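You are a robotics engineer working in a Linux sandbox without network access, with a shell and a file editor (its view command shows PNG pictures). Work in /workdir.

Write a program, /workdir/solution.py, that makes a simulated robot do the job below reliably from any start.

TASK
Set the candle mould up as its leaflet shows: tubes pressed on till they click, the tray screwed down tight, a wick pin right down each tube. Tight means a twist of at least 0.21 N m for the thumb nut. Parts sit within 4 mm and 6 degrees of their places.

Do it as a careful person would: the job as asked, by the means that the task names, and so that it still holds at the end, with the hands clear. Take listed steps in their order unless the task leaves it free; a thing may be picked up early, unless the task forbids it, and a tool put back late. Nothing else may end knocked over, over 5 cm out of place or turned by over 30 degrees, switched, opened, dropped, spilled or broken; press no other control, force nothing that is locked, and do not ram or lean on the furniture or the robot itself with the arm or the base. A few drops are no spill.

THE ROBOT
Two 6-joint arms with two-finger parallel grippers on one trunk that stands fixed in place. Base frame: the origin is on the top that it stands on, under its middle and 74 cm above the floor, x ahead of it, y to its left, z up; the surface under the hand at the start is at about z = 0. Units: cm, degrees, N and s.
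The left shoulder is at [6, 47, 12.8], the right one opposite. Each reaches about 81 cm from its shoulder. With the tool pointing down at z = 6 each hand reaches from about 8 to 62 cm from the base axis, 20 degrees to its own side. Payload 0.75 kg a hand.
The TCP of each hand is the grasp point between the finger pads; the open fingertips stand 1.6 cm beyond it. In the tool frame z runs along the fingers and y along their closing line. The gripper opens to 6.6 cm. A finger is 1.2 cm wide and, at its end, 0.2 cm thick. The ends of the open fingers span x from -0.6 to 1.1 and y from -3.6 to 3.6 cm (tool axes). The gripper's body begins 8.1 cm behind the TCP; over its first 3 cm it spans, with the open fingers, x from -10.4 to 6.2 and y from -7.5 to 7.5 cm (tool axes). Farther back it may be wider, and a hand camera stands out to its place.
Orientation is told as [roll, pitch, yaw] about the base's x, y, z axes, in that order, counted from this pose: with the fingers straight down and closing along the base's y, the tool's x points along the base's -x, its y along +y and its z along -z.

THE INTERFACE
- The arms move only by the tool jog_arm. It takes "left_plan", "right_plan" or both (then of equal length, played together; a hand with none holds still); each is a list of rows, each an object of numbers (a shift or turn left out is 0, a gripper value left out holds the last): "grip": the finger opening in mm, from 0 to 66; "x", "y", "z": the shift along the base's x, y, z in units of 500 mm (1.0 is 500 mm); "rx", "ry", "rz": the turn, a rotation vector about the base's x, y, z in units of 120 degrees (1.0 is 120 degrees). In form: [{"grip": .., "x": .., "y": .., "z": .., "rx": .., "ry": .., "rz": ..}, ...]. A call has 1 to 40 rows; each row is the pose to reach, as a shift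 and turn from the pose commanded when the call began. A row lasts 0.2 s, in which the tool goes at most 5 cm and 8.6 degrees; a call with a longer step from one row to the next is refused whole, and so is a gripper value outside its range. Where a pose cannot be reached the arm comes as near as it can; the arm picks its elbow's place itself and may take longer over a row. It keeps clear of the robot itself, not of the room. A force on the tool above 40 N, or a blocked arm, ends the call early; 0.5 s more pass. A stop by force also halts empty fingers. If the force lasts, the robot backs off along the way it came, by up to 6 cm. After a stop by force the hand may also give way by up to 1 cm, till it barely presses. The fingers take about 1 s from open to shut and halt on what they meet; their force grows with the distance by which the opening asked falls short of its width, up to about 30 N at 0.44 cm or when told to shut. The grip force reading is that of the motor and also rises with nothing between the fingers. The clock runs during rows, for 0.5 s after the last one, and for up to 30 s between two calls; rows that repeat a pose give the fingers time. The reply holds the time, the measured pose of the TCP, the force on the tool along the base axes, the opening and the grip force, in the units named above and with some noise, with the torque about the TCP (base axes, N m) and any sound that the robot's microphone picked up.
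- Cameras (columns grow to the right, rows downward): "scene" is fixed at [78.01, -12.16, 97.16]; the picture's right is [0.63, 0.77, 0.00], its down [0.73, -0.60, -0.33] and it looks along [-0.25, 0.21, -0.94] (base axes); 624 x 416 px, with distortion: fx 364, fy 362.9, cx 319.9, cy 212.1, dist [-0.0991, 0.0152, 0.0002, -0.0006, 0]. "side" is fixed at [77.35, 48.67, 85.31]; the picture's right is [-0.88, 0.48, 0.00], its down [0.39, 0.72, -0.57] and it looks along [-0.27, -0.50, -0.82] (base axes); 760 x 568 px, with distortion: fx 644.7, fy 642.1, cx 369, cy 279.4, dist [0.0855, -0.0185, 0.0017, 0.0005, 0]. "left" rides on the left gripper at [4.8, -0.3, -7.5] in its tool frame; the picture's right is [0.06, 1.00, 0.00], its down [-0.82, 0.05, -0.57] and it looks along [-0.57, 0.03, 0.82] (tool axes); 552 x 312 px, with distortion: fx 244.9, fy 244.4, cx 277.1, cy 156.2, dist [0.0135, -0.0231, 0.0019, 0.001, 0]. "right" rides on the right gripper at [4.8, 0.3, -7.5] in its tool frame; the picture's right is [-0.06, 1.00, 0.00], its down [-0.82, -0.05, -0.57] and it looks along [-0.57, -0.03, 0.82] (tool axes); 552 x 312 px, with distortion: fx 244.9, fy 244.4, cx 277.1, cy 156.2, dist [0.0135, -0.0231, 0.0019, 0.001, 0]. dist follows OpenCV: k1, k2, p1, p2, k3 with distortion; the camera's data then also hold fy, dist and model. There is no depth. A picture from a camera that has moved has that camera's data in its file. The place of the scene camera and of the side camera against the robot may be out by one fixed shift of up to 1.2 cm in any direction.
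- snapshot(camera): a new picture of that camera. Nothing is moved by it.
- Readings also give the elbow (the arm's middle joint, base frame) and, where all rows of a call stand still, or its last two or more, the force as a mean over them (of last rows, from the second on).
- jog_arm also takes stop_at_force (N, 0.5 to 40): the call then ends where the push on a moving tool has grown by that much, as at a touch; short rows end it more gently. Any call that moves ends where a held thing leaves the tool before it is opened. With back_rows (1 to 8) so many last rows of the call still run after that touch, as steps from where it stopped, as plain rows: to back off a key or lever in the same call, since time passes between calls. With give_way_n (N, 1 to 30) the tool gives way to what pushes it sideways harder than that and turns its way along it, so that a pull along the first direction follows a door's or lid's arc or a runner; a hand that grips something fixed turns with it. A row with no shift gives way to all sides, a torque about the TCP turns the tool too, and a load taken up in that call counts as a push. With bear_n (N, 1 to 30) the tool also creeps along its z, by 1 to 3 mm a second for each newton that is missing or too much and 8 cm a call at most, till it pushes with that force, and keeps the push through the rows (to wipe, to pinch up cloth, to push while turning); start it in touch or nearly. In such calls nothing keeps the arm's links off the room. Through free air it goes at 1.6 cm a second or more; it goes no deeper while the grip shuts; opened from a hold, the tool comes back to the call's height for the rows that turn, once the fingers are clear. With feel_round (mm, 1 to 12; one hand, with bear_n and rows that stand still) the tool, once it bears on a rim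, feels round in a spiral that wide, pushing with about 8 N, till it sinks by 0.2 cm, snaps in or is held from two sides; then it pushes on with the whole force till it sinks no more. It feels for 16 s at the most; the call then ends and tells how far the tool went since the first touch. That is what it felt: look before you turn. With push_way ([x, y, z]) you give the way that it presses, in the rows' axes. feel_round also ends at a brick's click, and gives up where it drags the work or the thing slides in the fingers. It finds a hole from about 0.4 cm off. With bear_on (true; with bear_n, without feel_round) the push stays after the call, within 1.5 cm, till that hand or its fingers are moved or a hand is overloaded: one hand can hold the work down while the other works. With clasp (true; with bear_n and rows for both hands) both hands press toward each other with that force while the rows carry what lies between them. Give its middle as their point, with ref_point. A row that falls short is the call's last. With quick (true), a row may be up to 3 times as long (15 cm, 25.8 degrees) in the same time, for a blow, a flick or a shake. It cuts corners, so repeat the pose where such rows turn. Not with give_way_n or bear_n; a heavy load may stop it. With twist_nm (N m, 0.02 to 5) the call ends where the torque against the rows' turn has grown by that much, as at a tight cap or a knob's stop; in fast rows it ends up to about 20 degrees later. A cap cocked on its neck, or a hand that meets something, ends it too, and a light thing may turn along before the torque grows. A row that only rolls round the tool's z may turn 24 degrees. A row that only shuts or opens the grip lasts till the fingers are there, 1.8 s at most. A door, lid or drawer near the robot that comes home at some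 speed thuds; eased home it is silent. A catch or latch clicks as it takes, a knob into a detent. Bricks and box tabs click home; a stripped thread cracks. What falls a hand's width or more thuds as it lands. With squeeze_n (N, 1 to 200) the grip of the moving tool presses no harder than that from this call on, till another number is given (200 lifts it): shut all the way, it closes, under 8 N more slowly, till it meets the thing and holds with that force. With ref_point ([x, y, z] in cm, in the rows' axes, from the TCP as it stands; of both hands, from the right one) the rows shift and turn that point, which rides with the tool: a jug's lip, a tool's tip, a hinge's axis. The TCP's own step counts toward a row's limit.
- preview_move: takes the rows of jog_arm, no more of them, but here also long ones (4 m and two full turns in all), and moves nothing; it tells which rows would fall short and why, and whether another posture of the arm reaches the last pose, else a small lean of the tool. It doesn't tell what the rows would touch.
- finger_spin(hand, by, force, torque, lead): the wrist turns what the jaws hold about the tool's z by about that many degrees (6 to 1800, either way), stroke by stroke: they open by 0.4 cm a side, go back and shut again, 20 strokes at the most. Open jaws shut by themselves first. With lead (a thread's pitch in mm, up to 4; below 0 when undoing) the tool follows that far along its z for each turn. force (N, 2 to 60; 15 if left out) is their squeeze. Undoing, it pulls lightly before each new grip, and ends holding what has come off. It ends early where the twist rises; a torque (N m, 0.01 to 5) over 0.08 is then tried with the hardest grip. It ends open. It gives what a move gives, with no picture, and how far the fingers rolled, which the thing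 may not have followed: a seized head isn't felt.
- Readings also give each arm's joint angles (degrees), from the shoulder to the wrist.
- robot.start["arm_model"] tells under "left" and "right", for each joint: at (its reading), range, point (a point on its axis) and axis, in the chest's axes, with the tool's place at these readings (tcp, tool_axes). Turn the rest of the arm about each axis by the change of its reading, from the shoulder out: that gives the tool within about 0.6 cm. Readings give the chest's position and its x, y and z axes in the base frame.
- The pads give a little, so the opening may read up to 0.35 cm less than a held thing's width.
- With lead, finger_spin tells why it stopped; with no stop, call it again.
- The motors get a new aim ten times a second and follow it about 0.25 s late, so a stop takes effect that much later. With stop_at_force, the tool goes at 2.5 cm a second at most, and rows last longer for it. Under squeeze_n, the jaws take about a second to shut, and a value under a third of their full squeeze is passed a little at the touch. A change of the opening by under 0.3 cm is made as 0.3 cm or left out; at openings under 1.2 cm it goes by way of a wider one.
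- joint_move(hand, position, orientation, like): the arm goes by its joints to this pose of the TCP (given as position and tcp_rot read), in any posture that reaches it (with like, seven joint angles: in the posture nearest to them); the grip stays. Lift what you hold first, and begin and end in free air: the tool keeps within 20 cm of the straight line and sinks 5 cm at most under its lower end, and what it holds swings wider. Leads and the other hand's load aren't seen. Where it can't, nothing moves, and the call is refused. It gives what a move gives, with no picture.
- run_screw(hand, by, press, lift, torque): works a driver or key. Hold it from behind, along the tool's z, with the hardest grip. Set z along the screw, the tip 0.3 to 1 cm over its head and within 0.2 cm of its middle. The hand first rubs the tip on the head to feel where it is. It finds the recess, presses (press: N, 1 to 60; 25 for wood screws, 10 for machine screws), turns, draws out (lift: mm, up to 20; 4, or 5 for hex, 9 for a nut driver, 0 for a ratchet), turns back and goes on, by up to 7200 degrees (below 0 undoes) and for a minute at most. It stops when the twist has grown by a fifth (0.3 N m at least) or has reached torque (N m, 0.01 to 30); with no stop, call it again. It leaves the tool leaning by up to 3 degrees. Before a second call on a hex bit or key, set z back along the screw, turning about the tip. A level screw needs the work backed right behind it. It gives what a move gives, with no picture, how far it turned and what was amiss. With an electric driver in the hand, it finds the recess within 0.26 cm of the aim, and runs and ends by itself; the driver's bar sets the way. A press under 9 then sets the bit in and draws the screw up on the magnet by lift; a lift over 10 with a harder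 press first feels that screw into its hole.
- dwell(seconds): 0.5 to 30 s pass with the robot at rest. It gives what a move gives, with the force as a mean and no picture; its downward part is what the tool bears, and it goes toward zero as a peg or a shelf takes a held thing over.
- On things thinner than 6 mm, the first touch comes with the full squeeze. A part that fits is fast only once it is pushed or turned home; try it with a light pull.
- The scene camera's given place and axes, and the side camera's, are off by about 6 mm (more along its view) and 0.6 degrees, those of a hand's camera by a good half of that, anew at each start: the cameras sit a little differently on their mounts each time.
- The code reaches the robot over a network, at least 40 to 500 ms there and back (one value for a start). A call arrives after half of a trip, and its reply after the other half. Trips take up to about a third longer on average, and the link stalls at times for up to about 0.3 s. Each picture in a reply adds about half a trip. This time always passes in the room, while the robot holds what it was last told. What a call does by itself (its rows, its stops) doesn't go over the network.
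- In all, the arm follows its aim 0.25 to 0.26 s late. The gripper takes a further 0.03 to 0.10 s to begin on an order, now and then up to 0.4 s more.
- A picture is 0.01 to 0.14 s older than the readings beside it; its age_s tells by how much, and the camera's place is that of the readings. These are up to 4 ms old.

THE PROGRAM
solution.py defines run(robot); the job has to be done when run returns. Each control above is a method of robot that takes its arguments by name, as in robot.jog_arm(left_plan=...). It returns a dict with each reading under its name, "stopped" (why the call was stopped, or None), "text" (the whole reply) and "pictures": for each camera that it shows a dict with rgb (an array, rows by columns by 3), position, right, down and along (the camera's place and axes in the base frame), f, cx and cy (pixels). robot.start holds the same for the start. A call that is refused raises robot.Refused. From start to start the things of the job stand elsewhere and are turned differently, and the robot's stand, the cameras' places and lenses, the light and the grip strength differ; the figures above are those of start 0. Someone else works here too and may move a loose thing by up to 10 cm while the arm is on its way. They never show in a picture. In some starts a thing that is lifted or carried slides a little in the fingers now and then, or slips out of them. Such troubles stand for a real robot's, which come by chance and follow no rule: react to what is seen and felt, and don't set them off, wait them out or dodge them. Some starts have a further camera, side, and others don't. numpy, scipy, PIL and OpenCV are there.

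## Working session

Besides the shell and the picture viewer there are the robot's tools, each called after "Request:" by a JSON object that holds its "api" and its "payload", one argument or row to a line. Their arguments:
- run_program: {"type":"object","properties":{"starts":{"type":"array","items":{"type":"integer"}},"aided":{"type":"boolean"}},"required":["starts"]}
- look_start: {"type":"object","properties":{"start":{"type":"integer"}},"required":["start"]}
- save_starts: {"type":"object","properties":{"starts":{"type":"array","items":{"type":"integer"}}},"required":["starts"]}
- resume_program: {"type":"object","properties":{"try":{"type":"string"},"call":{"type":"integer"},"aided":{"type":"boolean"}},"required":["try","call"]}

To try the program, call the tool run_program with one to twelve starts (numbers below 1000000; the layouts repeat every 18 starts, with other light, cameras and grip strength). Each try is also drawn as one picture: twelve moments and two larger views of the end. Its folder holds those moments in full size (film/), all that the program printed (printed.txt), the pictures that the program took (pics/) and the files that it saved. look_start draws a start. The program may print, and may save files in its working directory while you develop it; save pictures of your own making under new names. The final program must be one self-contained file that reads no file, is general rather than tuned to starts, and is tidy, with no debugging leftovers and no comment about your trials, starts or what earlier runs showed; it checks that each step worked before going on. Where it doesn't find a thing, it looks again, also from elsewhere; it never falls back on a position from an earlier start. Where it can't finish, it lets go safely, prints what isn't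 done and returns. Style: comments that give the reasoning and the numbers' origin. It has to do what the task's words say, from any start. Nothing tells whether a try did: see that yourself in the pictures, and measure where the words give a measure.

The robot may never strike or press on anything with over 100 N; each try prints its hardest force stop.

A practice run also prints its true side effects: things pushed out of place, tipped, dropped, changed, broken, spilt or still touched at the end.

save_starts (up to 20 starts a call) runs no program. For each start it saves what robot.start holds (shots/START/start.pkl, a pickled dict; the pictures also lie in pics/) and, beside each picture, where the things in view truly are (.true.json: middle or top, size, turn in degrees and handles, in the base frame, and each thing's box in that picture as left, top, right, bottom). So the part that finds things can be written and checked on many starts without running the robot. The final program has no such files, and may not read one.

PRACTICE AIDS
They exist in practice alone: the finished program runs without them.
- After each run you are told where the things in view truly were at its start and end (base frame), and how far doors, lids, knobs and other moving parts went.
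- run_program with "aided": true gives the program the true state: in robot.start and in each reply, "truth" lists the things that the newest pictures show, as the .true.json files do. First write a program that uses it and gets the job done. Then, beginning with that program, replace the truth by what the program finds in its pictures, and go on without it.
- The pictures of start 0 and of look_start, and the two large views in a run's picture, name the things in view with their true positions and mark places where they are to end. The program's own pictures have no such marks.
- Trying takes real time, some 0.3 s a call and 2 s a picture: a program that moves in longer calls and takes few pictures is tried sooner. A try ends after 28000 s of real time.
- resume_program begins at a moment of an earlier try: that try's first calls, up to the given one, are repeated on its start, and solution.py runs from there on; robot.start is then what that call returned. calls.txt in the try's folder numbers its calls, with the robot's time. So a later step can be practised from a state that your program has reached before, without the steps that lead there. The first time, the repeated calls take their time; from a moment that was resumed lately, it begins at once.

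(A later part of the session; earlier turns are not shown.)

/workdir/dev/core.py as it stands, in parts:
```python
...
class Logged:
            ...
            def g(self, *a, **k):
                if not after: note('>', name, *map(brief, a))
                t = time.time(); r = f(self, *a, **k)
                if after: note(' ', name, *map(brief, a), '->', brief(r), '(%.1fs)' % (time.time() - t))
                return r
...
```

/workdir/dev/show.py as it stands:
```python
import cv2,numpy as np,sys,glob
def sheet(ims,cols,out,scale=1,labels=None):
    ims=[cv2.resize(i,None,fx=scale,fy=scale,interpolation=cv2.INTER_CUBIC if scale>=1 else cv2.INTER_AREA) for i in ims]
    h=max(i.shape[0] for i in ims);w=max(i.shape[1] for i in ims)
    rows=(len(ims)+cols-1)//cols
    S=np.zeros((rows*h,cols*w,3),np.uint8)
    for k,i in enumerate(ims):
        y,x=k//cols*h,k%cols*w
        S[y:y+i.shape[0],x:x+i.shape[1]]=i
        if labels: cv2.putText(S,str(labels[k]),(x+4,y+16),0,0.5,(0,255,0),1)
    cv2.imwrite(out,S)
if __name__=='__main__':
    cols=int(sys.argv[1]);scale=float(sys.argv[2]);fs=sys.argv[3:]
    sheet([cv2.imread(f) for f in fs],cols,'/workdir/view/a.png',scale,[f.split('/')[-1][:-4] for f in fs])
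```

Request:
{"api": "run_program", "payload": {
  "starts": [18,19,20,22,23,25,26,27,28,30,31,35]
}}

```text
start 18: the program ran to its end; ended at 2470 s after 1096 calls; force stops 0; side effects: none; picture: runs/038_start18/film.png
truly, at the start (base frame, cm): candle mould foot middle [41.3, 5.1, 6.6], turned 88.0 degrees; pouring tray middle [55.4, 4.7, 0.8], turned 81.0 degrees; wick pin middle [41.2, 27.4, 6.9], turned 76.0 degrees; wick pin middle [42.3, 31.7, 6.9], turned 76.0 degrees; wick pin middle [43.3, 35.9, 6.9], turned 76.0 degrees; wick pin middle [44.4, 40.2, 6.9], turned 76.0 degrees; slim mould tube middle [52.3, -23.0, 2.3], turned 12.0 degrees; stout mould tube middle [54.3, -16.7, 5.7], turned 99.0 degrees; stout mould tube middle [48.0, -30.6, 3.0], turned 87.0 degrees; slim mould tube middle [42.7, -12.9, 1.4], turned 99.0 degrees; thumb nut middle [46.9, 23.8, 1.7], turned -101.0 degrees; thumb nut middle [48.9, 36.8, 1.7], turned -84.0 degrees; candle mould leaflet middle [19.3, 10.2, 13.3], turned 90.0 degrees; wick pin board middle [47.2, 32.6, 2.7], turned 76.0 degrees; tube board middle [50.5, -21.9, 1.3], turned 99.0 degrees
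truly, at the end (base frame, cm): candle mould foot middle [41.3, 5.2, 6.6], turned 88.0 degrees; pouring tray middle [41.2, 5.1, 11.9], turned 89.0 degrees; wick pin middle [41.5, 12.9, 7.7], turned 59.0 degrees; wick pin middle [41.4, 8.0, 7.7], turned 41.0 degrees; wick pin middle [41.2, 2.4, 7.7], turned 75.0 degrees; wick pin middle [41.0, -2.7, 7.7], turned 71.0 degrees; slim mould tube middle [41.5, 13.0, 6.4], turned -106.0 degrees; stout mould tube middle [41.4, 8.0, 6.4], turned 118.0 degrees; stout mould tube middle [41.2, 2.4, 6.4], turned -43.0 degrees; slim mould tube middle [41.1, -2.6, 6.4], turned 14.0 degrees; thumb nut middle [40.9, -7.8, 12.2], turned -41.0 degrees; thumb nut middle [41.6, 18.2, 12.2], turned -40.0 degrees; wick pin board middle [47.2, 32.7, 2.7], turned 76.0 degrees
Trouble: the nut slipped out of the fingers
LEFT [] time 2470 real 3762

start 19: the simulator could not run this start; take another

start 20: the program ran to its end; ended at 3076 s after 1331 calls; force stops 1, the hardest at 40 N; side effects: none; picture: runs/038_start20/film.png
truly, at the start (base frame, cm): candle mould foot middle [43.6, -0.3, 6.6], turned 82.0 degrees; pouring tray middle [56.4, -2.3, 0.8], turned 92.0 degrees; wick pin middle [41.4, 20.6, 6.9], turned 85.0 degrees; wick pin middle [41.8, 25.0, 6.9], turned 85.0 degrees; wick pin middle [42.2, 29.4, 6.9], turned 85.0 degrees; wick pin middle [42.5, 33.8, 6.9], turned 85.0 degrees; slim mould tube middle [55.4, -36.4, 2.3], turned -73.0 degrees; stout mould tube middle [51.2, -26.8, 3.0], turned 2.0 degrees; stout mould tube middle [45.9, -33.7, 5.7], turned 91.0 degrees; slim mould tube middle [43.9, -27.8, 2.3], turned -129.0 degrees; thumb nut middle [48.4, 24.9, 1.7], turned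 -58.0 degrees; thumb nut middle [57.1, 29.8, 0.8], turned 13.0 degrees; candle mould leaflet middle [22.5, -5.3, 13.3], turned 95.0 degrees; wick pin board middle [46.5, 26.7, 2.7], turned 85.0 degrees; tube board middle [50.3, -29.1, 1.3], turned 91.0 degrees
truly, at the end (base frame, cm): candle mould foot middle [43.4, -0.3, 6.6], turned 83.0 degrees; pouring tray middle [43.5, -0.3, 11.9], turned 83.0 degrees; wick pin middle [44.4, 7.4, 7.7], turned 54.0 degrees; wick pin middle [43.1, -3.0, 7.7], turned 7.0 degrees; wick pin middle [43.9, 2.5, 7.7], turned 38.0 degrees; wick pin middle [42.6, -8.1, 7.7], turned 106.0 degrees; slim mould tube middle [42.5, -8.0, 6.4], turned -94.0 degrees; stout mould tube middle [43.1, -3.0, 6.4], turned -98.0 degrees; stout mould tube middle [43.8, 2.5, 6.4], turned 129.0 degrees; slim mould tube middle [44.4, 7.5, 6.4], turned -71.0 degrees; thumb nut middle [41.8, -13.2, 12.2], turned -68.0 degrees; thumb nut middle [45.1, 12.6, 12.2], turned -166.0 degrees
Trouble: the nut has moved
Trouble: the nut doesn't go into its place
Trouble: the pin isn't right down
LEFT [] time 3076 real 4328

start 22: the program ran to its end; ended at 394 s after 181 calls; force stops 0; side effects: none; picture: runs/038_start22/film.png
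truly, at the start (base frame, cm): candle mould foot middle [45.3, 5.4, 6.6], turned 83.0 degrees; pouring tray middle [61.4, 8.3, 0.8], turned 88.0 degrees; wick pin middle [50.7, 29.3, 6.9], turned 86.0 degrees; wick pin middle [51.0, 33.7, 6.9], turned 86.0 degrees; wick pin middle [51.3, 38.1, 6.9], turned 86.0 degrees; wick pin middle [51.6, 42.5, 6.9], turned 86.0 degrees; slim mould tube middle [60.5, -22.6, 2.3], turned 61.0 degrees; stout mould tube middle [57.7, -17.2, 5.7], turned 104.0 degrees; stout mould tube middle [45.1, -24.1, 2.8], turned 124.0 degrees; slim mould tube middle [49.3, -10.3, 1.4], turned -76.0 degrees; thumb nut middle [44.3, 43.4, 0.8], turned 14.0 degrees; thumb nut middle [43.7, 34.5, 0.8], turned 162.0 degrees; candle mould leaflet middle [26.5, 10.7, 13.3], turned 92.0 degrees; tube board middle [54.4, -22.6, 1.3], turned 104.0 degrees
truly, at the end (base frame, cm): candle mould foot middle [45.3, 5.4, 6.6], turned 83.0 degrees; pouring tray middle [61.4, 8.3, 0.8], turned 88.0 degrees; wick pin middle [50.7, 29.3, 6.9], turned 86.0 degrees; wick pin middle [51.0, 33.7, 6.9], turned 86.0 degrees; wick pin middle [51.3, 38.1, 6.9], turned 86.0 degrees; wick pin middle [51.6, 42.5, 6.9], turned 86.0 degrees; slim mould tube middle [44.3, -2.4, 6.5], turned -82.0 degrees; stout mould tube middle [45.6, 8.2, 6.4], turned 112.0 degrees; stout mould tube middle [44.9, 2.6, 6.4], turned -78.0 degrees; slim mould tube middle [49.3, -10.3, 1.4], turned -76.0 degrees; thumb nut middle [44.3, 43.4, 0.8], turned 14.0 degrees; thumb nut middle [43.7, 34.5, 0.8], turned 162.0 degrees; wick pin board middle [55.7, 35.5, 2.7], turned 86.0 degrees
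Trouble: no hand gets onto the tube's rim
Trouble: no hand gets onto the tube's rim
Trouble: no hand gets onto the tube's rim
Trouble: no hand gets onto the tube's rim
Trouble: no hand gets onto the tube's rim
Trouble: no hand gets onto the tube's rim
LEFT ["a tube hasn't clicked", 'not all tubes are on', "the tray isn't on", 'not both nuts are on', 'not all wick pins are in'] time 394 real 1232

start 23: the simulator could not run this start; take another

start 25: the program ran to its end; ended at 3521 s after 1590 calls; force stops 0; side effects: none; picture: runs/038_start25/film.png
truly, at the start (base frame, cm): candle mould foot middle [46.0, -0.7, 6.6], turned 90.0 degrees; pouring tray middle [59.7, 1.6, 0.8], turned 77.0 degrees; wick pin middle [46.4, 21.6, 6.9], turned 87.0 degrees; wick pin middle [46.6, 26.0, 6.9], turned 87.0 degrees; wick pin middle [46.8, 30.4, 6.9], turned 87.0 degrees; wick pin middle [47.0, 34.8, 6.9], turned 87.0 degrees; slim mould tube middle [60.0, -33.7, 2.3], turned 159.0 degrees; stout mould tube middle [58.4, -26.5, 2.9], turned 110.0 degrees; stout mould tube middle [46.1, -35.8, 2.9], turned 93.0 degrees; slim mould tube middle [44.6, -27.0, 2.3], turned 99.0 degrees; thumb nut middle [62.0, 20.8, 0.8], turned 160.0 degrees; thumb nut middle [51.2, 27.8, 1.7], turned -22.0 degrees; candle mould leaflet middle [24.9, -0.5, 13.3], turned 96.0 degrees; tube board middle [52.4, -27.5, 1.3], turned 92.0 degrees; wick pin board middle [51.2, 27.9, 2.7], turned 87.0 degrees
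truly, at the end (base frame, cm): candle mould foot middle [45.9, -0.8, 6.6], turned 90.0 degrees; pouring tray middle [45.9, -0.7, 11.9], turned 90.0 degrees; wick pin middle [46.0, 2.0, 7.7], turned 87.0 degrees; wick pin middle [46.0, 7.0, 7.7], turned 63.0 degrees; wick pin middle [45.9, -3.5, 7.7], turned 78.0 degrees; wick pin middle [46.0, -8.5, 7.7], turned 97.0 degrees; slim mould tube middle [46.0, -8.6, 6.4], turned -60.0 degrees; stout mould tube middle [45.9, -3.6, 6.4], turned -75.0 degrees; stout mould tube middle [45.9, 2.0, 6.4], turned -76.0 degrees; slim mould tube middle [45.9, 7.0, 6.4], turned -74.0 degrees; thumb nut middle [46.0, -13.8, 12.2], turned 110.0 degrees; thumb nut middle [45.9, 12.2, 12.2], turned 11.0 degrees
Trouble: the tube doesn't go into its place
Trouble: out of the left arm's reach
LEFT [] time 3521 real 4978

start 26: the program did not end by itself; ended at 67 s after 27 calls; force stops 0; side effects: none; picture: runs/038_start26/film.png
truly, at the start (base frame, cm): candle mould foot middle [54.7, 1.1, 6.6], turned 90.0 degrees; pouring tray middle [64.8, -0.6, 0.8], turned 94.0 degrees; wick pin middle [55.1, 23.1, 6.9], turned 80.0 degrees; wick pin middle [55.9, 27.4, 6.9], turned 80.0 degrees; wick pin middle [56.6, 31.7, 6.9], turned 80.0 degrees; wick pin middle [57.4, 36.1, 6.9], turned 80.0 degrees; slim mould tube middle [59.1, -33.1, 2.3], turned -19.0 degrees; stout mould tube middle [61.8, -23.1, 5.7], turned 101.0 degrees; stout mould tube middle [47.5, -27.8, 2.6], turned 127.0 degrees; slim mould tube middle [49.1, -22.0, 2.3], turned -86.0 degrees; thumb nut middle [48.6, 34.9, 0.8], turned -118.0 degrees; thumb nut middle [51.6, 28.5, 1.2], turned 85.0 degrees; candle mould leaflet middle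 [27.7, 0.4, 13.3], turned 102.0 degrees; tube board middle [58.2, -28.3, 1.3], turned 101.0 degrees
truly, at the end (base frame, cm): candle mould foot middle [54.7, 1.1, 6.6], turned 90.0 degrees; pouring tray middle [64.8, -0.6, 0.8], turned 94.0 degrees; wick pin middle [55.1, 23.1, 6.9], turned 80.0 degrees; wick pin middle [55.9, 27.4, 6.9], turned 80.0 degrees; wick pin middle [56.6, 31.7, 6.9], turned 80.0 degrees; wick pin middle [57.4, 36.1, 6.9], turned 80.0 degrees; slim mould tube middle [59.1, -33.1, 2.3], turned -19.0 degrees; stout mould tube middle [61.8, -23.1, 5.7], turned 101.0 degrees; stout mould tube middle [47.5, -27.8, 2.6], turned 127.0 degrees; slim mould tube middle [49.1, -22.0, 2.3], turned -86.0 degrees; thumb nut middle [48.6, 34.9, 0.8], turned -118.0 degrees; thumb nut middle [51.6, 28.5, 1.2], turned 85.0 degrees; tube board middle [58.2, -28.3, 1.3], turned 101.0 degrees; candle mould leaflet middle [27.7, 0.4, 13.3], turned 102.0 degrees

start 27: the program ran to its end; ended at 3087 s after 1354 calls; force stops 0; side effects: none; picture: runs/038_start27/film.png
truly, at the start (base frame, cm): candle mould foot middle [43.4, 5.7, 6.6], turned 75.0 degrees; pouring tray middle [59.7, 4.0, 0.8], turned 107.0 degrees; wick pin middle [43.8, 27.7, 6.9], turned 89.0 degrees; wick pin middle [43.8, 32.1, 6.9], turned 89.0 degrees; wick pin middle [43.8, 36.5, 6.9], turned 89.0 degrees; wick pin middle [43.9, 40.9, 6.9], turned 89.0 degrees; slim mould tube middle [59.7, -30.1, 2.3], turned 10.0 degrees; stout mould tube middle [57.0, -21.4, 5.7], turned 84.0 degrees; stout mould tube middle [51.0, -26.9, 3.0], turned 27.0 degrees; slim mould tube middle [44.5, -16.4, 2.3], turned -104.0 degrees; thumb nut middle [51.5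, 34.1, 1.7], turned -85.0 degrees; thumb nut middle [61.7, 32.8, 0.8], turned 174.0 degrees; candle mould leaflet middle [21.9, 4.3, 13.3], turned 81.0 degrees; tube board middle [52.0, -25.4, 1.3], turned 84.0 degrees; wick pin board middle [48.4, 34.2, 2.7], turned 89.0 degrees
truly, at the end (base frame, cm): candle mould foot middle [43.5, 5.6, 6.6], turned 75.0 degrees; pouring tray middle [43.5, 5.5, 11.9], turned 75.0 degrees; wick pin middle [45.6, 13.1, 7.7], turned 16.0 degrees; wick pin middle [41.6, -1.9, 7.7], turned -3.0 degrees; wick pin middle [42.8, 2.8, 7.7], turned 46.0 degrees; wick pin middle [44.3, 8.2, 7.7], turned 15.0 degrees; slim mould tube middle [41.5, -1.9, 6.4], turned -147.0 degrees; stout mould tube middle [44.2, 8.3, 6.4], turned 78.0 degrees; stout mould tube middle [42.8, 2.9, 6.4], turned -70.0 degrees; slim mould tube middle [45.5, 13.1, 6.4], turned -117.0 degrees; thumb nut middle [46.8, 18.2, 12.2], turned -53.0 degrees; thumb nut middle [40.2, -7.0, 12.2], turned 162.0 degrees; wick pin board middle [48.4, 34.2, 2.7], turned 90.0 degrees
Trouble: the tube isn't in the fingers as it should be
Trouble: the nut doesn't go into its place
Trouble: the nut isn't in the fingers as it should be
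LEFT [] time 3087 real 4384

start 28: the simulator could not run this start; take another

start 30: the program ran to its end; ended at 1325 s after 692 calls; force stops 4, the hardest at 40 N; side effects: taper nut0 on the floor; taper nut0 was dropped, not set down; taper nut1 was dropped, not set down; picture: runs/038_start30/film.png
truly, at the start (base frame, cm): candle mould foot middle [44.8, 0.1, 6.6], turned 74.0 degrees; pouring tray middle [62.3, -2.3, 0.8], turned 86.0 degrees; wick pin middle [50.8, 21.0, 6.9], turned 94.0 degrees; wick pin middle [50.5, 25.4, 6.9], turned 94.0 degrees; wick pin middle [50.2, 29.8, 6.9], turned 94.0 degrees; wick pin middle [49.9, 34.2, 6.9], turned 94.0 degrees; slim mould tube middle [62.5, -32.7, 2.3], turned 44.0 degrees; stout mould tube middle [61.4, -26.7, 5.7], turned 73.0 degrees; stout mould tube middle [49.2, -26.0, 2.9], turned 72.0 degrees; slim mould tube middle [55.7, -25.8, 2.3], turned 162.0 degrees; thumb nut middle [61.6, 28.6, 1.7], turned -1.0 degrees; thumb nut middle [45.5, 35.9, 1.2], turned 23.0 degrees; tube board middle [55.8, -29.6, 1.3], turned 73.0 degrees; candle mould leaflet middle [22.5, -5.1, 13.3], turned 84.0 degrees
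truly, at the end (base frame, cm): candle mould foot middle [44.8, 0.1, 6.6], turned 74.0 degrees; pouring tray middle [44.8, 0.0, 11.9], turned 73.0 degrees; wick pin middle [51.1, 21.0, 6.9], turned 94.0 degrees; wick pin middle [50.8, 25.4, 6.9], turned 94.0 degrees; wick pin middle [50.4, 29.6, 6.9], turned 94.0 degrees; wick pin middle [50.1, 34.0, 6.9], turned 94.0 degrees; slim mould tube middle [42.6, -7.4, 6.4], turned -91.0 degrees; stout mould tube middle [45.6, 2.8, 6.4], turned 118.0 degrees; stout mould tube middle [44.0, -2.6, 6.4], turned -61.0 degrees; slim mould tube middle [47.0, 7.6, 6.4], turned -91.0 degrees; thumb nut middle [164.9, -64.6, -72.5], turned 139.0 degrees; thumb nut middle [45.5, 16.1, 1.6], turned -101.0 degrees
Trouble: the right arm was stopped on its way
Trouble: the nut isn't in the fingers as it should be
Trouble: the nut isn't in the fingers as it should be
Trouble: the nut can't be put in place as it is held
Trouble: the nut can't be put in place as it is held
Trouble: something holds the nut back
Trouble: the nut can't be put in place as it is held
Trouble: the nut can't be put in place as it is held
Trouble: the nut isn't in the fingers as it should be
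Trouble: the nut can't be put in place as it is held
Trouble: the nut can't be put in place as it is held
Trouble: the nut isn't in the fingers as it should be
Trouble: the nut isn't in the fingers as it should be
Trouble: the nut can't be put in place as it is held
Trouble: the nut can't be put in place as it is held
LEFT ['not both nuts are on', 'not all wick pins are in'] time 1325 real 2341

start 31: the simulator could not run this start; take another

start 35: the program ran to its end; ended at 3432 s after 930 calls; force stops 0; side effects: none; picture: runs/038_start35/film.png
truly, at the start (base frame, cm): candle mould foot middle [44.4, -3.3, 6.6], turned 90.0 degrees; pouring tray middle [56.4, -3.9, 0.8], turned 74.0 degrees; wick pin middle [51.5, 17.6, 6.9], turned 81.0 degrees; wick pin middle [52.2, 22.0, 6.9], turned 81.0 degrees; wick pin middle [52.9, 26.3, 6.9], turned 81.0 degrees; wick pin middle [53.6, 30.7, 6.9], turned 81.0 degrees; slim mould tube middle [56.3, -37.9, 2.3], turned -154.0 degrees; stout mould tube middle [61.1, -28.7, 3.0], turned 94.0 degrees; stout mould tube middle [50.1, -34.5, 5.7], turned 91.0 degrees; slim mould tube middle [53.0, -28.7, 2.3], turned -177.0 degrees; thumb nut middle [59.0, 14.4, 1.7], turned -88.0 degrees; thumb nut middle [44.8, 20.0, 0.8], turned -178.0 degrees; candle mould leaflet middle [26.1, -1.4, 13.3], turned 98.0 degrees; wick pin board middle [57.0, 23.3, 2.7], turned 81.0 degrees; tube board middle [54.5, -29.9, 1.3], turned 91.0 degrees
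truly, at the end (base frame, cm): candle mould foot middle [44.3, -3.3, 6.6], turned 90.0 degrees; pouring tray middle [44.3, -3.4, 11.9], turned 90.0 degrees; wick pin middle [51.5, 17.6, 6.9], turned 81.0 degrees; wick pin middle [52.2, 22.0, 6.9], turned 81.0 degrees; wick pin middle [52.9, 26.3, 6.9], turned 81.0 degrees; wick pin middle [53.6, 30.7, 6.9], turned 81.0 degrees; slim mould tube middle [44.2, 4.5, 6.4], turned -59.0 degrees; stout mould tube middle [44.3, -6.1, 6.4], turned -133.0 degrees; stout mould tube middle [44.2, -0.5, 6.4], turned 152.0 degrees; slim mould tube middle [44.3, -11.1, 6.4], turned -75.0 degrees; thumb nut middle [60.0, 40.4, 0.8], turned -104.0 degrees; thumb nut middle [44.2, 9.7, 12.2], turned 101.0 degrees
Trouble: no nut is to be seen where a hand can take it
Trouble: no nut is to be seen where a hand can take it
Trouble: no nut is to be seen where a hand can take it
Trouble: no nut is to be seen where a hand can take it
Trouble: no nut is to be seen where a hand can take it
Trouble: no nut is to be seen where a hand can take it
LEFT ['not both nuts are on', 'not all wick pins are in'] time 3432 real 4436
```

```bash
cd /workdir; tail -3 runs/038_start26/notes.txt | cut -c1-200; cat runs/038_start26/printed.txt | tail -5; dmesg 2>/dev/null | grep -i -c "killed process"; dmesg 2>/dev/null | grep -i "killed process" | cut -c1-160 | tail -5; ls -d runs/038*; du -sh runs/038* | tr '\n' ' '
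```

```text
  26   travel right [ 32.5  21.2  65.2 -37.2  88.2 -76.8] -> None (4.4s)
  27   look right foot 0.97 tray 0.87 tubeB 0.62
  27   find [slim,stout,slim,stout,slim,stout] [ 40.  76. -48. -12.] -> ['[ 58.98 -34.4    2.29]/90', '[ 47.35 -29.11   2.61]/97', '[ 49.01 -23.65   2.36]/90', '[ 61.74 -24.41   5.7 ]/180', None, None
0
runs/038_start18
runs/038_start19
runs/038_start20
runs/038_start22
runs/038_start23
runs/038_start25
runs/038_start26
runs/038_start27
runs/038_start28
runs/038_start30
runs/038_start31
runs/038_start35
290M	runs/038_start18 40M	runs/038_start19 311M	runs/038_start20 90M	runs/038_start22 48M	runs/038_start23 355M	runs/038_start25 27M	runs/038_start26 352M	runs/038_start27 40M	runs/038_start28 250M	runs/038_start30 43M	runs/038_start31 1.3G	runs/038_start35 
```

```bash
cd /workdir; cat > dev/g.sh <<'E'
#!/bin/bash
# g.sh run from to [pattern]
awk -v a=${2:-0} -v b=${3:-99999} '$1>=a && $1<=b' /workdir/runs/$1/notes.txt | egrep "${4:-STEP|EXC|choose|heard|REL|PRINT|SITS|stopped|line_up|TIPS|LOAD|TRUTH|F twist|F nut|reach|find|inspect}" | sed 's/\[slim,stout,slim,stout,slim,stout\]//; s/\[@[^>]*\]\] ->/->/; s/  */ /g' | cut -c1-${W:-150}
E
dev/g.sh 038_start30 0 999 'STEP|PRINT' | head -12; dev/g.sh 038_start30 280 480
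```

```text
 0 STEP the parts aren't found
 20 STEP not all tubes are on
 61 STEP not all tubes are on
 100 STEP not all tubes are on
 142 STEP not all tubes are on
 190 STEP the tray isn't on
 208 PRINT Trouble: the right arm was stopped on its way
 214 STEP the tray isn't on
 289 STEP not both nuts are on
 364 PRINT Trouble: the nut isn't in the fingers as it should be
 374 STEP not both nuts are on
 411 PRINT Trouble: the nut isn't in the fingers as it should be
 281 LOAD tray slid 0.1 moved [ 0.02 0. -0.02] [0.24 0.91 0.05] open 0.20 t 668
 281 line_up right [left,right] @[ 0. 0. 11.2] 2.35 -> 0.03 (0.0s)
 281 TIPS [-0.03 -0.04 2.22] [-0.03 0.04 2.28] tilt [-0.13 -0.5 ]
 284 LOAD tray slid 0.4 moved [ 0. 0.01 -0.06] [0.61 0.04 0.45] open 0.20 t 671
 284 TIPS [-0.08 -0.04 1.08] [-0.09 0.09 0.63] tilt [ 1.01 -1.93]
 289 REL tray [ 0.1 -0.07 0.18] tilt [-0.48 -1.5 ]
 289 SITS True
 289 STEP not both nuts are on
 293 find [nut,nut,nut] [36. 72. 10. 46.] -> ['[60.8 28.64 1.73]/178', '[44.78 35.95 1.53]/137', None] [' 0.55', ' 0.55', ' 0.55', ' 0.50', ' 0.38'] (
 293 choose [nut,nut,nut] -> Plan(1.6 left nut take 1.2 [44.04 35.91 2.51]/53 give 0.3 [47.8 12.55 14.25]/10) goal @[13.1 0. 13. ] (1.6s)
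 296 inspect left nut -> nut (1.0s)
 308 LOAD nut slid 1 moved [-0.25 0.01 0.53] [-0.27 -5.38 0.04] open 2.82 t 716
 316 LOAD nut slid 1 moved [-0.03 -0.01 0.06] [ 0.08 0.47 -0.01] open 2.82 t 730
 326 LOAD nut slid 0.1 moved [-0.01 -0.01 0.01] [-0.42 -0.03 0.03] open 2.82 t 744
 335 LOAD nut slid 0.1 moved [-0.09 -0.09 -0.99] [ 1.33 -1.67 -0.08] open 2.82 t 754
 345 LOAD nut slid 0.1 moved [0.16 0.19 0.95] [ 1.8 0.76 -0.09] open 2.82 t 766
 355 LOAD nut slid 0.1 moved [-0. 0.01 -0.01] [ 0.54 0.07 -0.03] open 2.82 t 778
 364 LOAD nut slid 0.1 moved [ 0.26 -0.04 0.12] [ 0.37 -18.76 -1.23] open 2.82 t 788
 364 PRINT Trouble: the nut isn't in the fingers as it should be
 370 LOAD nut slid 1 moved [ 0. -0.01 0. ] [0. 0. 0.] open 2.82 t 808
 374 STEP not both nuts are on
 378 find [nut,nut,nut] [36. 72. 10. 46.] -> ['[42.09 19.69 0.85]/178', '[42.11 19.7 1.28]/152', '[60.74 28.64 1.73]/178'] [' 0.65', ' 0.64', ' 0.60',
 378 choose [nut,nut,nut] -> Plan(2.8 left nut take 2.3 [41.48 19.85 1.92]/22 give 0.0 [47.71 13.25 14.11]/20) goal @[13.1 0. 13. ] (1.8s)
 380 inspect left nut -> nut (0.8s)
 391 LOAD nut slid 1 moved [-0.07 0.06 0.15] [ 0.7 -2.38 0.26] open 2.82 t 847
 401 LOAD nut slid 1 moved [ 0.08 -0.04 -0.25] [-3.09 3.08 -1.27] open 2.82 t 868
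 411 LOAD nut slid 0.1 moved [-0.01 0.03 -0.07] [-1.24 16.43 -1.31] open 2.82 t 881
 411 PRINT Trouble: the nut isn't in the fingers as it should be
 412 PRINT Trouble: the nut can't be put in place as it is held
 412 PRINT Trouble: the nut can't be put in place as it is held
 414 STEP not both nuts are on
 418 find [nut,nut] [36. 72. 10. 46.] -> ['[60.74 28.64 1.74]/178', '[57.14 9.04 0.79]/175'] [' 0.57', ' 0.57', ' 0.56', ' 0.56', ' 0.54'] (3.1s)
 418 choose [nut,nut,nut] -> Plan(0.8 left nut take 0.5 [47.64 13.12 18.58]/30 give 0.2 [47.49 13.03 14.14]/10) goal @[13.1 0. 13. ] (1.5s)
 420 inspect left nut -> None (0.8s)
 420 choose [nut,nut,nut] -> Plan(2.9 left nut take 2.4 [60.57 29.17 2.84]/19 give 0.0 [47.72 13.22 14.11]/20) goal @[13.1 0. 13. ] (1.1s)
 422 inspect left nut -> nut (0.8s)
 433 LOAD nut slid 1 moved [0.02 0.03 0.04] [0.02 0.53 0. ] open 2.86 t 924
 438 LOAD nut slid 1 moved [ 0.07 -0.05 -0.24] [-1.35 2.43 -0.51] open 2.86 t 930
 448 LOAD nut slid 0.1 moved [-0.05 0.01 -0.01] [-0.22 1.16 -0.09] open 2.86 t 942
 457 LOAD nut slid 0.1 moved [ 0.17 -0.01 -0.18] [-4.44 11.38 -1.54] open 2.86 t 952
 466 LOAD nut slid 0.1 moved [0.38 0.15 0.03] [ -0.17 -10.3 1.05] open 2.86 t 962
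 475 LOAD nut slid 0.1 moved [-0.17 -0.04 0. ] [-0.49 2.94 -0.43] open 2.86 t 972
```

```bash
cd /workdir; dev/g.sh 038_start30 308 366 'look|settle|travel|watch|<' | cut -c1-140; cd runs/038_start30/o; python3 /workdir/dev/show.py 3 0.4 0308_left.jpg 0315_right.jpg 0316_left.jpg $(ls | awk -F_ '$1>=332 && $1<=364' | head -9)
```

```text
 308 look left pinB 0.98 nut 0.82
 309 < jog_arm {} stops so far: 4, the hardest at 40 N
 309 travel left [39.3 39.2 38.6 -0.3 97.9 7.9] -> None (7.0s)
 309 > watch left .. [[47.43 12.8 14.7 ]/4,[47.01 13.09 21.68]/4] left
 310 < jog_arm {} stops so far: 4, the hardest at 40 N
 311 < jog_arm {} stops so far: 4, the hardest at 40 N
 311 travel right [ 63.4 23.5 78.4 -34.5 33.7 41.6] -> None (7.7s)
 312 look right foot 0.64 tray 0.74 pinB 0.91
 313 look right foot 0.64 tray 0.73 pinB 0.91 nut 0.29
 314 look left foot 0.94 tray 0.83 pinB 0.90 nut 0.78
 315 look right foot 0.65 tray 0.72 pinB 0.91 nut 0.31
 316 look left foot 0.97 tray 0.85 pinB 0.91 nut 0.75
 316 settle left [47.41 12.82 15.96]/5 0.06 [47.7 12.6 13.4] [1,1,0.30,1,1,0.10] -> 0.84 (0.0s)
 317 < jog_arm {} stops so far: 4, the hardest at 40 N
 318 < jog_arm {} stops so far: 4, the hardest at 40 N
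 319 < jog_arm {} stops so far: 4, the hardest at 40 N
 320 < jog_arm {} stops so far: 4, the hardest at 40 N
 321 < jog_arm {} stops so far: 4, the hardest at 40 N
 322 < jog_arm {} stops so far: 4, the hardest at 40 N
 322 settle left [47.41 12.82 15.96]/5 0.04 [47.7 12.6 13.4] [1,1,0.30,1,1,0.10] -> 0.16 (8.9s)
 323 look right foot 0.77 tray 0.72 pinB 0.91 nut 0.22
 324 look left foot 0.96 tray 0.81 pinB 0.88 nut 0.78
 325 look right foot 0.83 tray 0.69 pinB 0.90 nut 0.31
 326 look left foot 0.96 tray 0.85 pinB 0.94 nut 0.82
 326 settle left [47.41 12.82 15.96]/5 0.06 [47.7 12.6 13.4] [1,1,0.30,1,1,0.10] -> 0.14 (0.0s)
 327 < jog_arm {} stops so far: 4, the hardest at 40 N
 328 < jog_arm {} stops so far: 4, the hardest at 40 N
 329 < jog_arm {} stops so far: 4, the hardest at 40 N
 330 < jog_arm {} stops so far: 4, the hardest at 40 N
 331 < jog_arm {} stops so far: 4, the hardest at 40 N
 331 settle left [47.41 12.82 15.96]/5 0.04 [47.7 12.6 13.4] [1,1,0.30,1,1,0.10] -> 0.23 (10.0s)
 332 look right foot 0.73 tray 0.72 pinB 0.91 nut 0.26
 333 look left foot 0.96 tray 0.86 pinB 0.92 nut 0.82
 334 look right foot 0.70 tray 0.73 pinB 0.90 nut 0.55
 335 look left foot 0.95 tray 0.81 pinB 0.92 nut 0.05
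 335 settle left [47.42 12.92 14.96]/3 0.06 [47.7 12.6 13.4] [1,1,0.30,1,1,0.10] -> 0.46 (0.0s)
 336 < jog_arm {} stops so far: 4, the hardest at 40 N
 337 < jog_arm {} stops so far: 4, the hardest at 40 N
 338 < jog_arm {} stops so far: 4, the hardest at 40 N
 339 < jog_arm {} stops so far: 4, the hardest at 40 N
 340 < jog_arm {} stops so far: 4, the hardest at 40 N
 341 < jog_arm {} stops so far: 4, the hardest at 40 N
 341 settle left [47.42 12.92 14.96]/3 0.04 [47.7 12.6 13.4] [1,1,0.30,1,1,0.10] -> 0.17 (12.3s)
 342 look right foot 0.68 tray 0.73 pinB 0.92 nut 0.32
 343 look left foot 0.96 tray 0.89 pinB 0.91 nut 0.16
 344 look right foot 0.68 tray 0.71 pinB 0.91 nut 0.34
 345 look left foot 0.94 tray 0.85 pinB 0.95 nut 0.81
 345 settle left [47.39 12.66 15.92]/5 0.06 [47.7 12.6 13.4] [1,1,0.30,1,1,0.10] -> 0.48 (0.0s)
 346 < jog_arm {} stops so far: 4, the hardest at 40 N
 347 < jog_arm {} stops so far: 4, the hardest at 40 N
 348 < jog_arm {} stops so far: 4, the hardest at 40 N
 349 < jog_arm {} stops so far: 4, the hardest at 40 N
 350 < jog_arm {} stops so far: 4, the hardest at 40 N
 351 < jog_arm {} stops so far: 4, the hardest at 40 N
 351 settle left [47.39 12.66 15.92]/5 0.04 [47.7 12.6 13.4] [1,1,0.30,1,1,0.10] -> 0.14 (8.9s)
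 352 look right foot 0.76 tray 0.76 pinB 0.90 nut 0.21
 353 look left foot 0.97 tray 0.86 pinB 0.91 nut 0.83
 354 look right foot 0.81 tray 0.75 pinB 0.91 nut 0.32
 355 look left foot 0.98 tray 0.84 pinB 0.95 nut 0.74
 355 settle left [47.38 12.66 15.91]/5 0.06 [47.7 12.6 13.4] [1,1,0.30,1,1,0.10] -> 0.13 (0.0s)
 356 < jog_arm {} stops so far: 4, the hardest at 40 N
 357 < jog_arm {} stops so far: 4, the hardest at 40 N
 358 < jog_arm {} stops so far: 4, the hardest at 40 N
 359 < jog_arm {} stops so far: 4, the hardest at 40 N
 360 < jog_arm {} stops so far: 4, the hardest at 40 N
 360 settle left [47.38 12.66 15.91]/5 0.04 [47.7 12.6 13.4] [1,1,0.30,1,1,0.10] -> 0.19 (9.4s)
 361 look right foot 0.63 tray 0.74 pinB 0.90 nut 0.32
 362 look left foot 0.95 tray 0.86 pinB 0.96 nut 0.74
 363 look right foot 0.72 tray 0.76 pinB 0.89 nut 0.37
 364 look left foot 0.97 tray 0.84 pinB 0.95 nut 0.31
 365 < jog_arm {} stops so far: 4, the hardest at 40 N
 366 < jog_arm {} stops so far: 4, the hardest at 40 N
```

View /workdir/view/a.png

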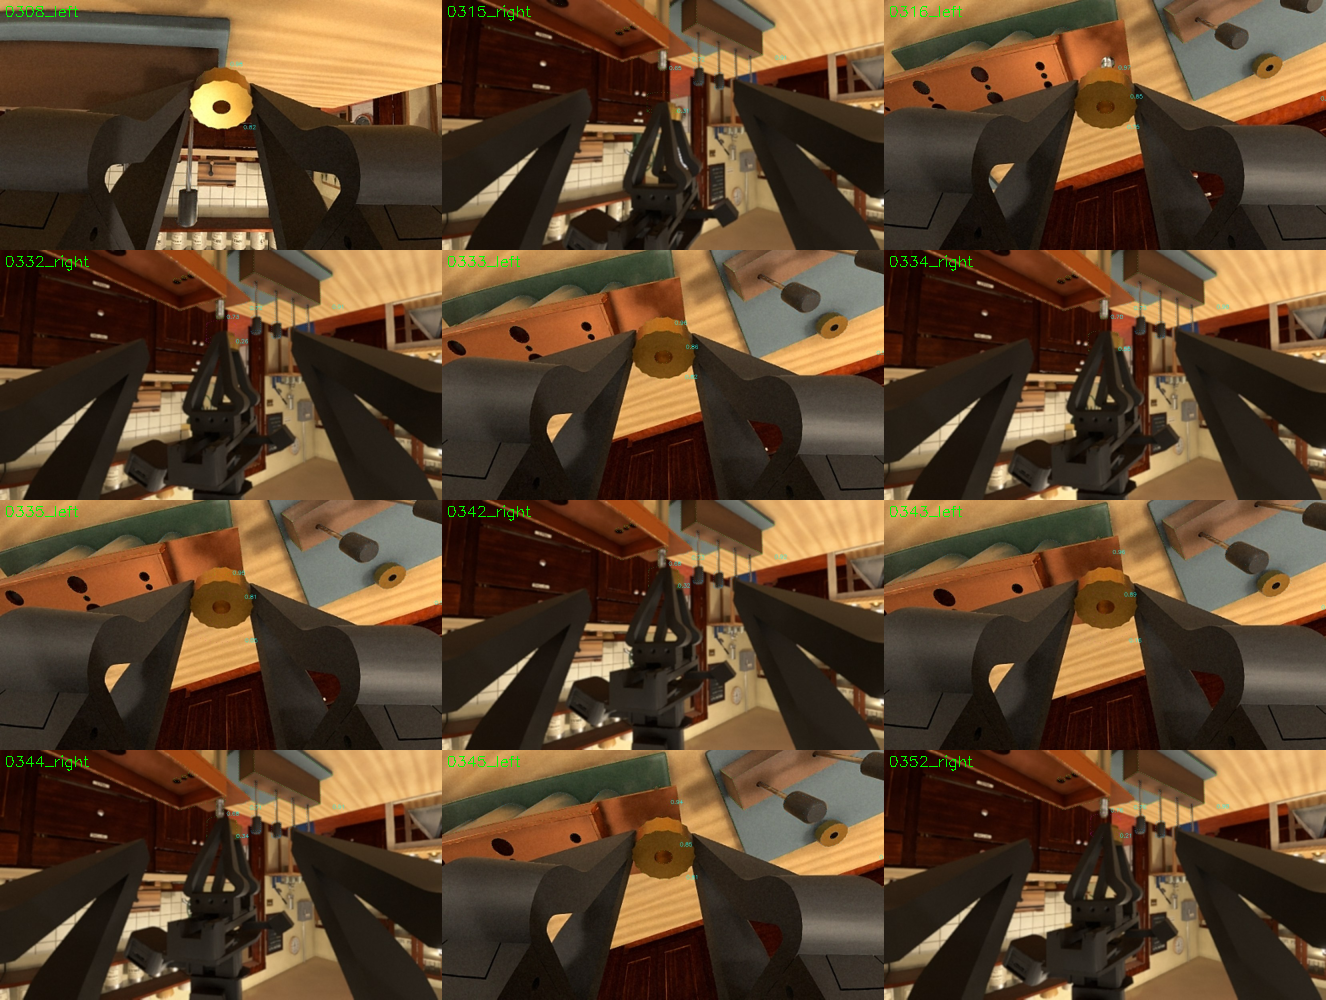

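```bash
cd /workdir; ls; wc -l src/*; cat build.py; ls dev | head -100; df -h . | tail -1
```

```text
build.py
dev
kin0.py
pics
runs
shots
solution.py
src
start0
view
   176 src/a_geom.py
   251 src/b_shapes.py
   452 src/c_vision.py
   422 src/d_arm.py
   137 src/e_find.py
   129 src/f_bench.py
   182 src/g_plan.py
   199 src/h_hand.py
   270 src/i_job.py
  2218 total
import sys,glob
src=''.join(open(f).read() for f in sorted(glob.glob('/workdir/src/*.py')))
open('/workdir/dev/core.py','w').write(src+open('/workdir/dev/aid.py').read())
if len(sys.argv)>1 and sys.argv[1]!='final':
    src+=open('/workdir/dev/aid.py').read()+'\n'+''.join(open('/workdir/dev/'+f).read() for f in sys.argv[1:])
if len(sys.argv)>1: open('/workdir/solution.py','w').write(src); compile(src,'solution.py','exec')
005_start0.pkl
005_start11.pkl
007_start13.cal
008_start0.cal
008_start7.cal
aid.py
ba0.py
core.py
crop.py
fingers.pkl
g.sh
p1.py
p2.py
p3.py
p4.py
probe_core.py
q1.py
q10.py
q11.py
q12.py
q2.py
q3.py
q4.py
q5.py
q6.py
q7.py
q8.py
q9.py
show.py
t1.py
t10.py
t11.py
t12.py
t13.py
t14.py
t15.py
t16.py
t17.py
t18.py
t19.py
t2.py
t20.py
t21.py
t22.py
t23.py
t24.py
t25.py
t26.py
t27.py
t28.py
t29.py
t3.py
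t30.py
t31.py
t32.py
t33.py
t34.py
t35.py
t36.py
t37.py
t4.py
t5.py
t6.py
t7.py
t8.py
t9.py
top.py
vis0.py
world.py
/dev/vda        252G  8.5G   73G  11% /
```

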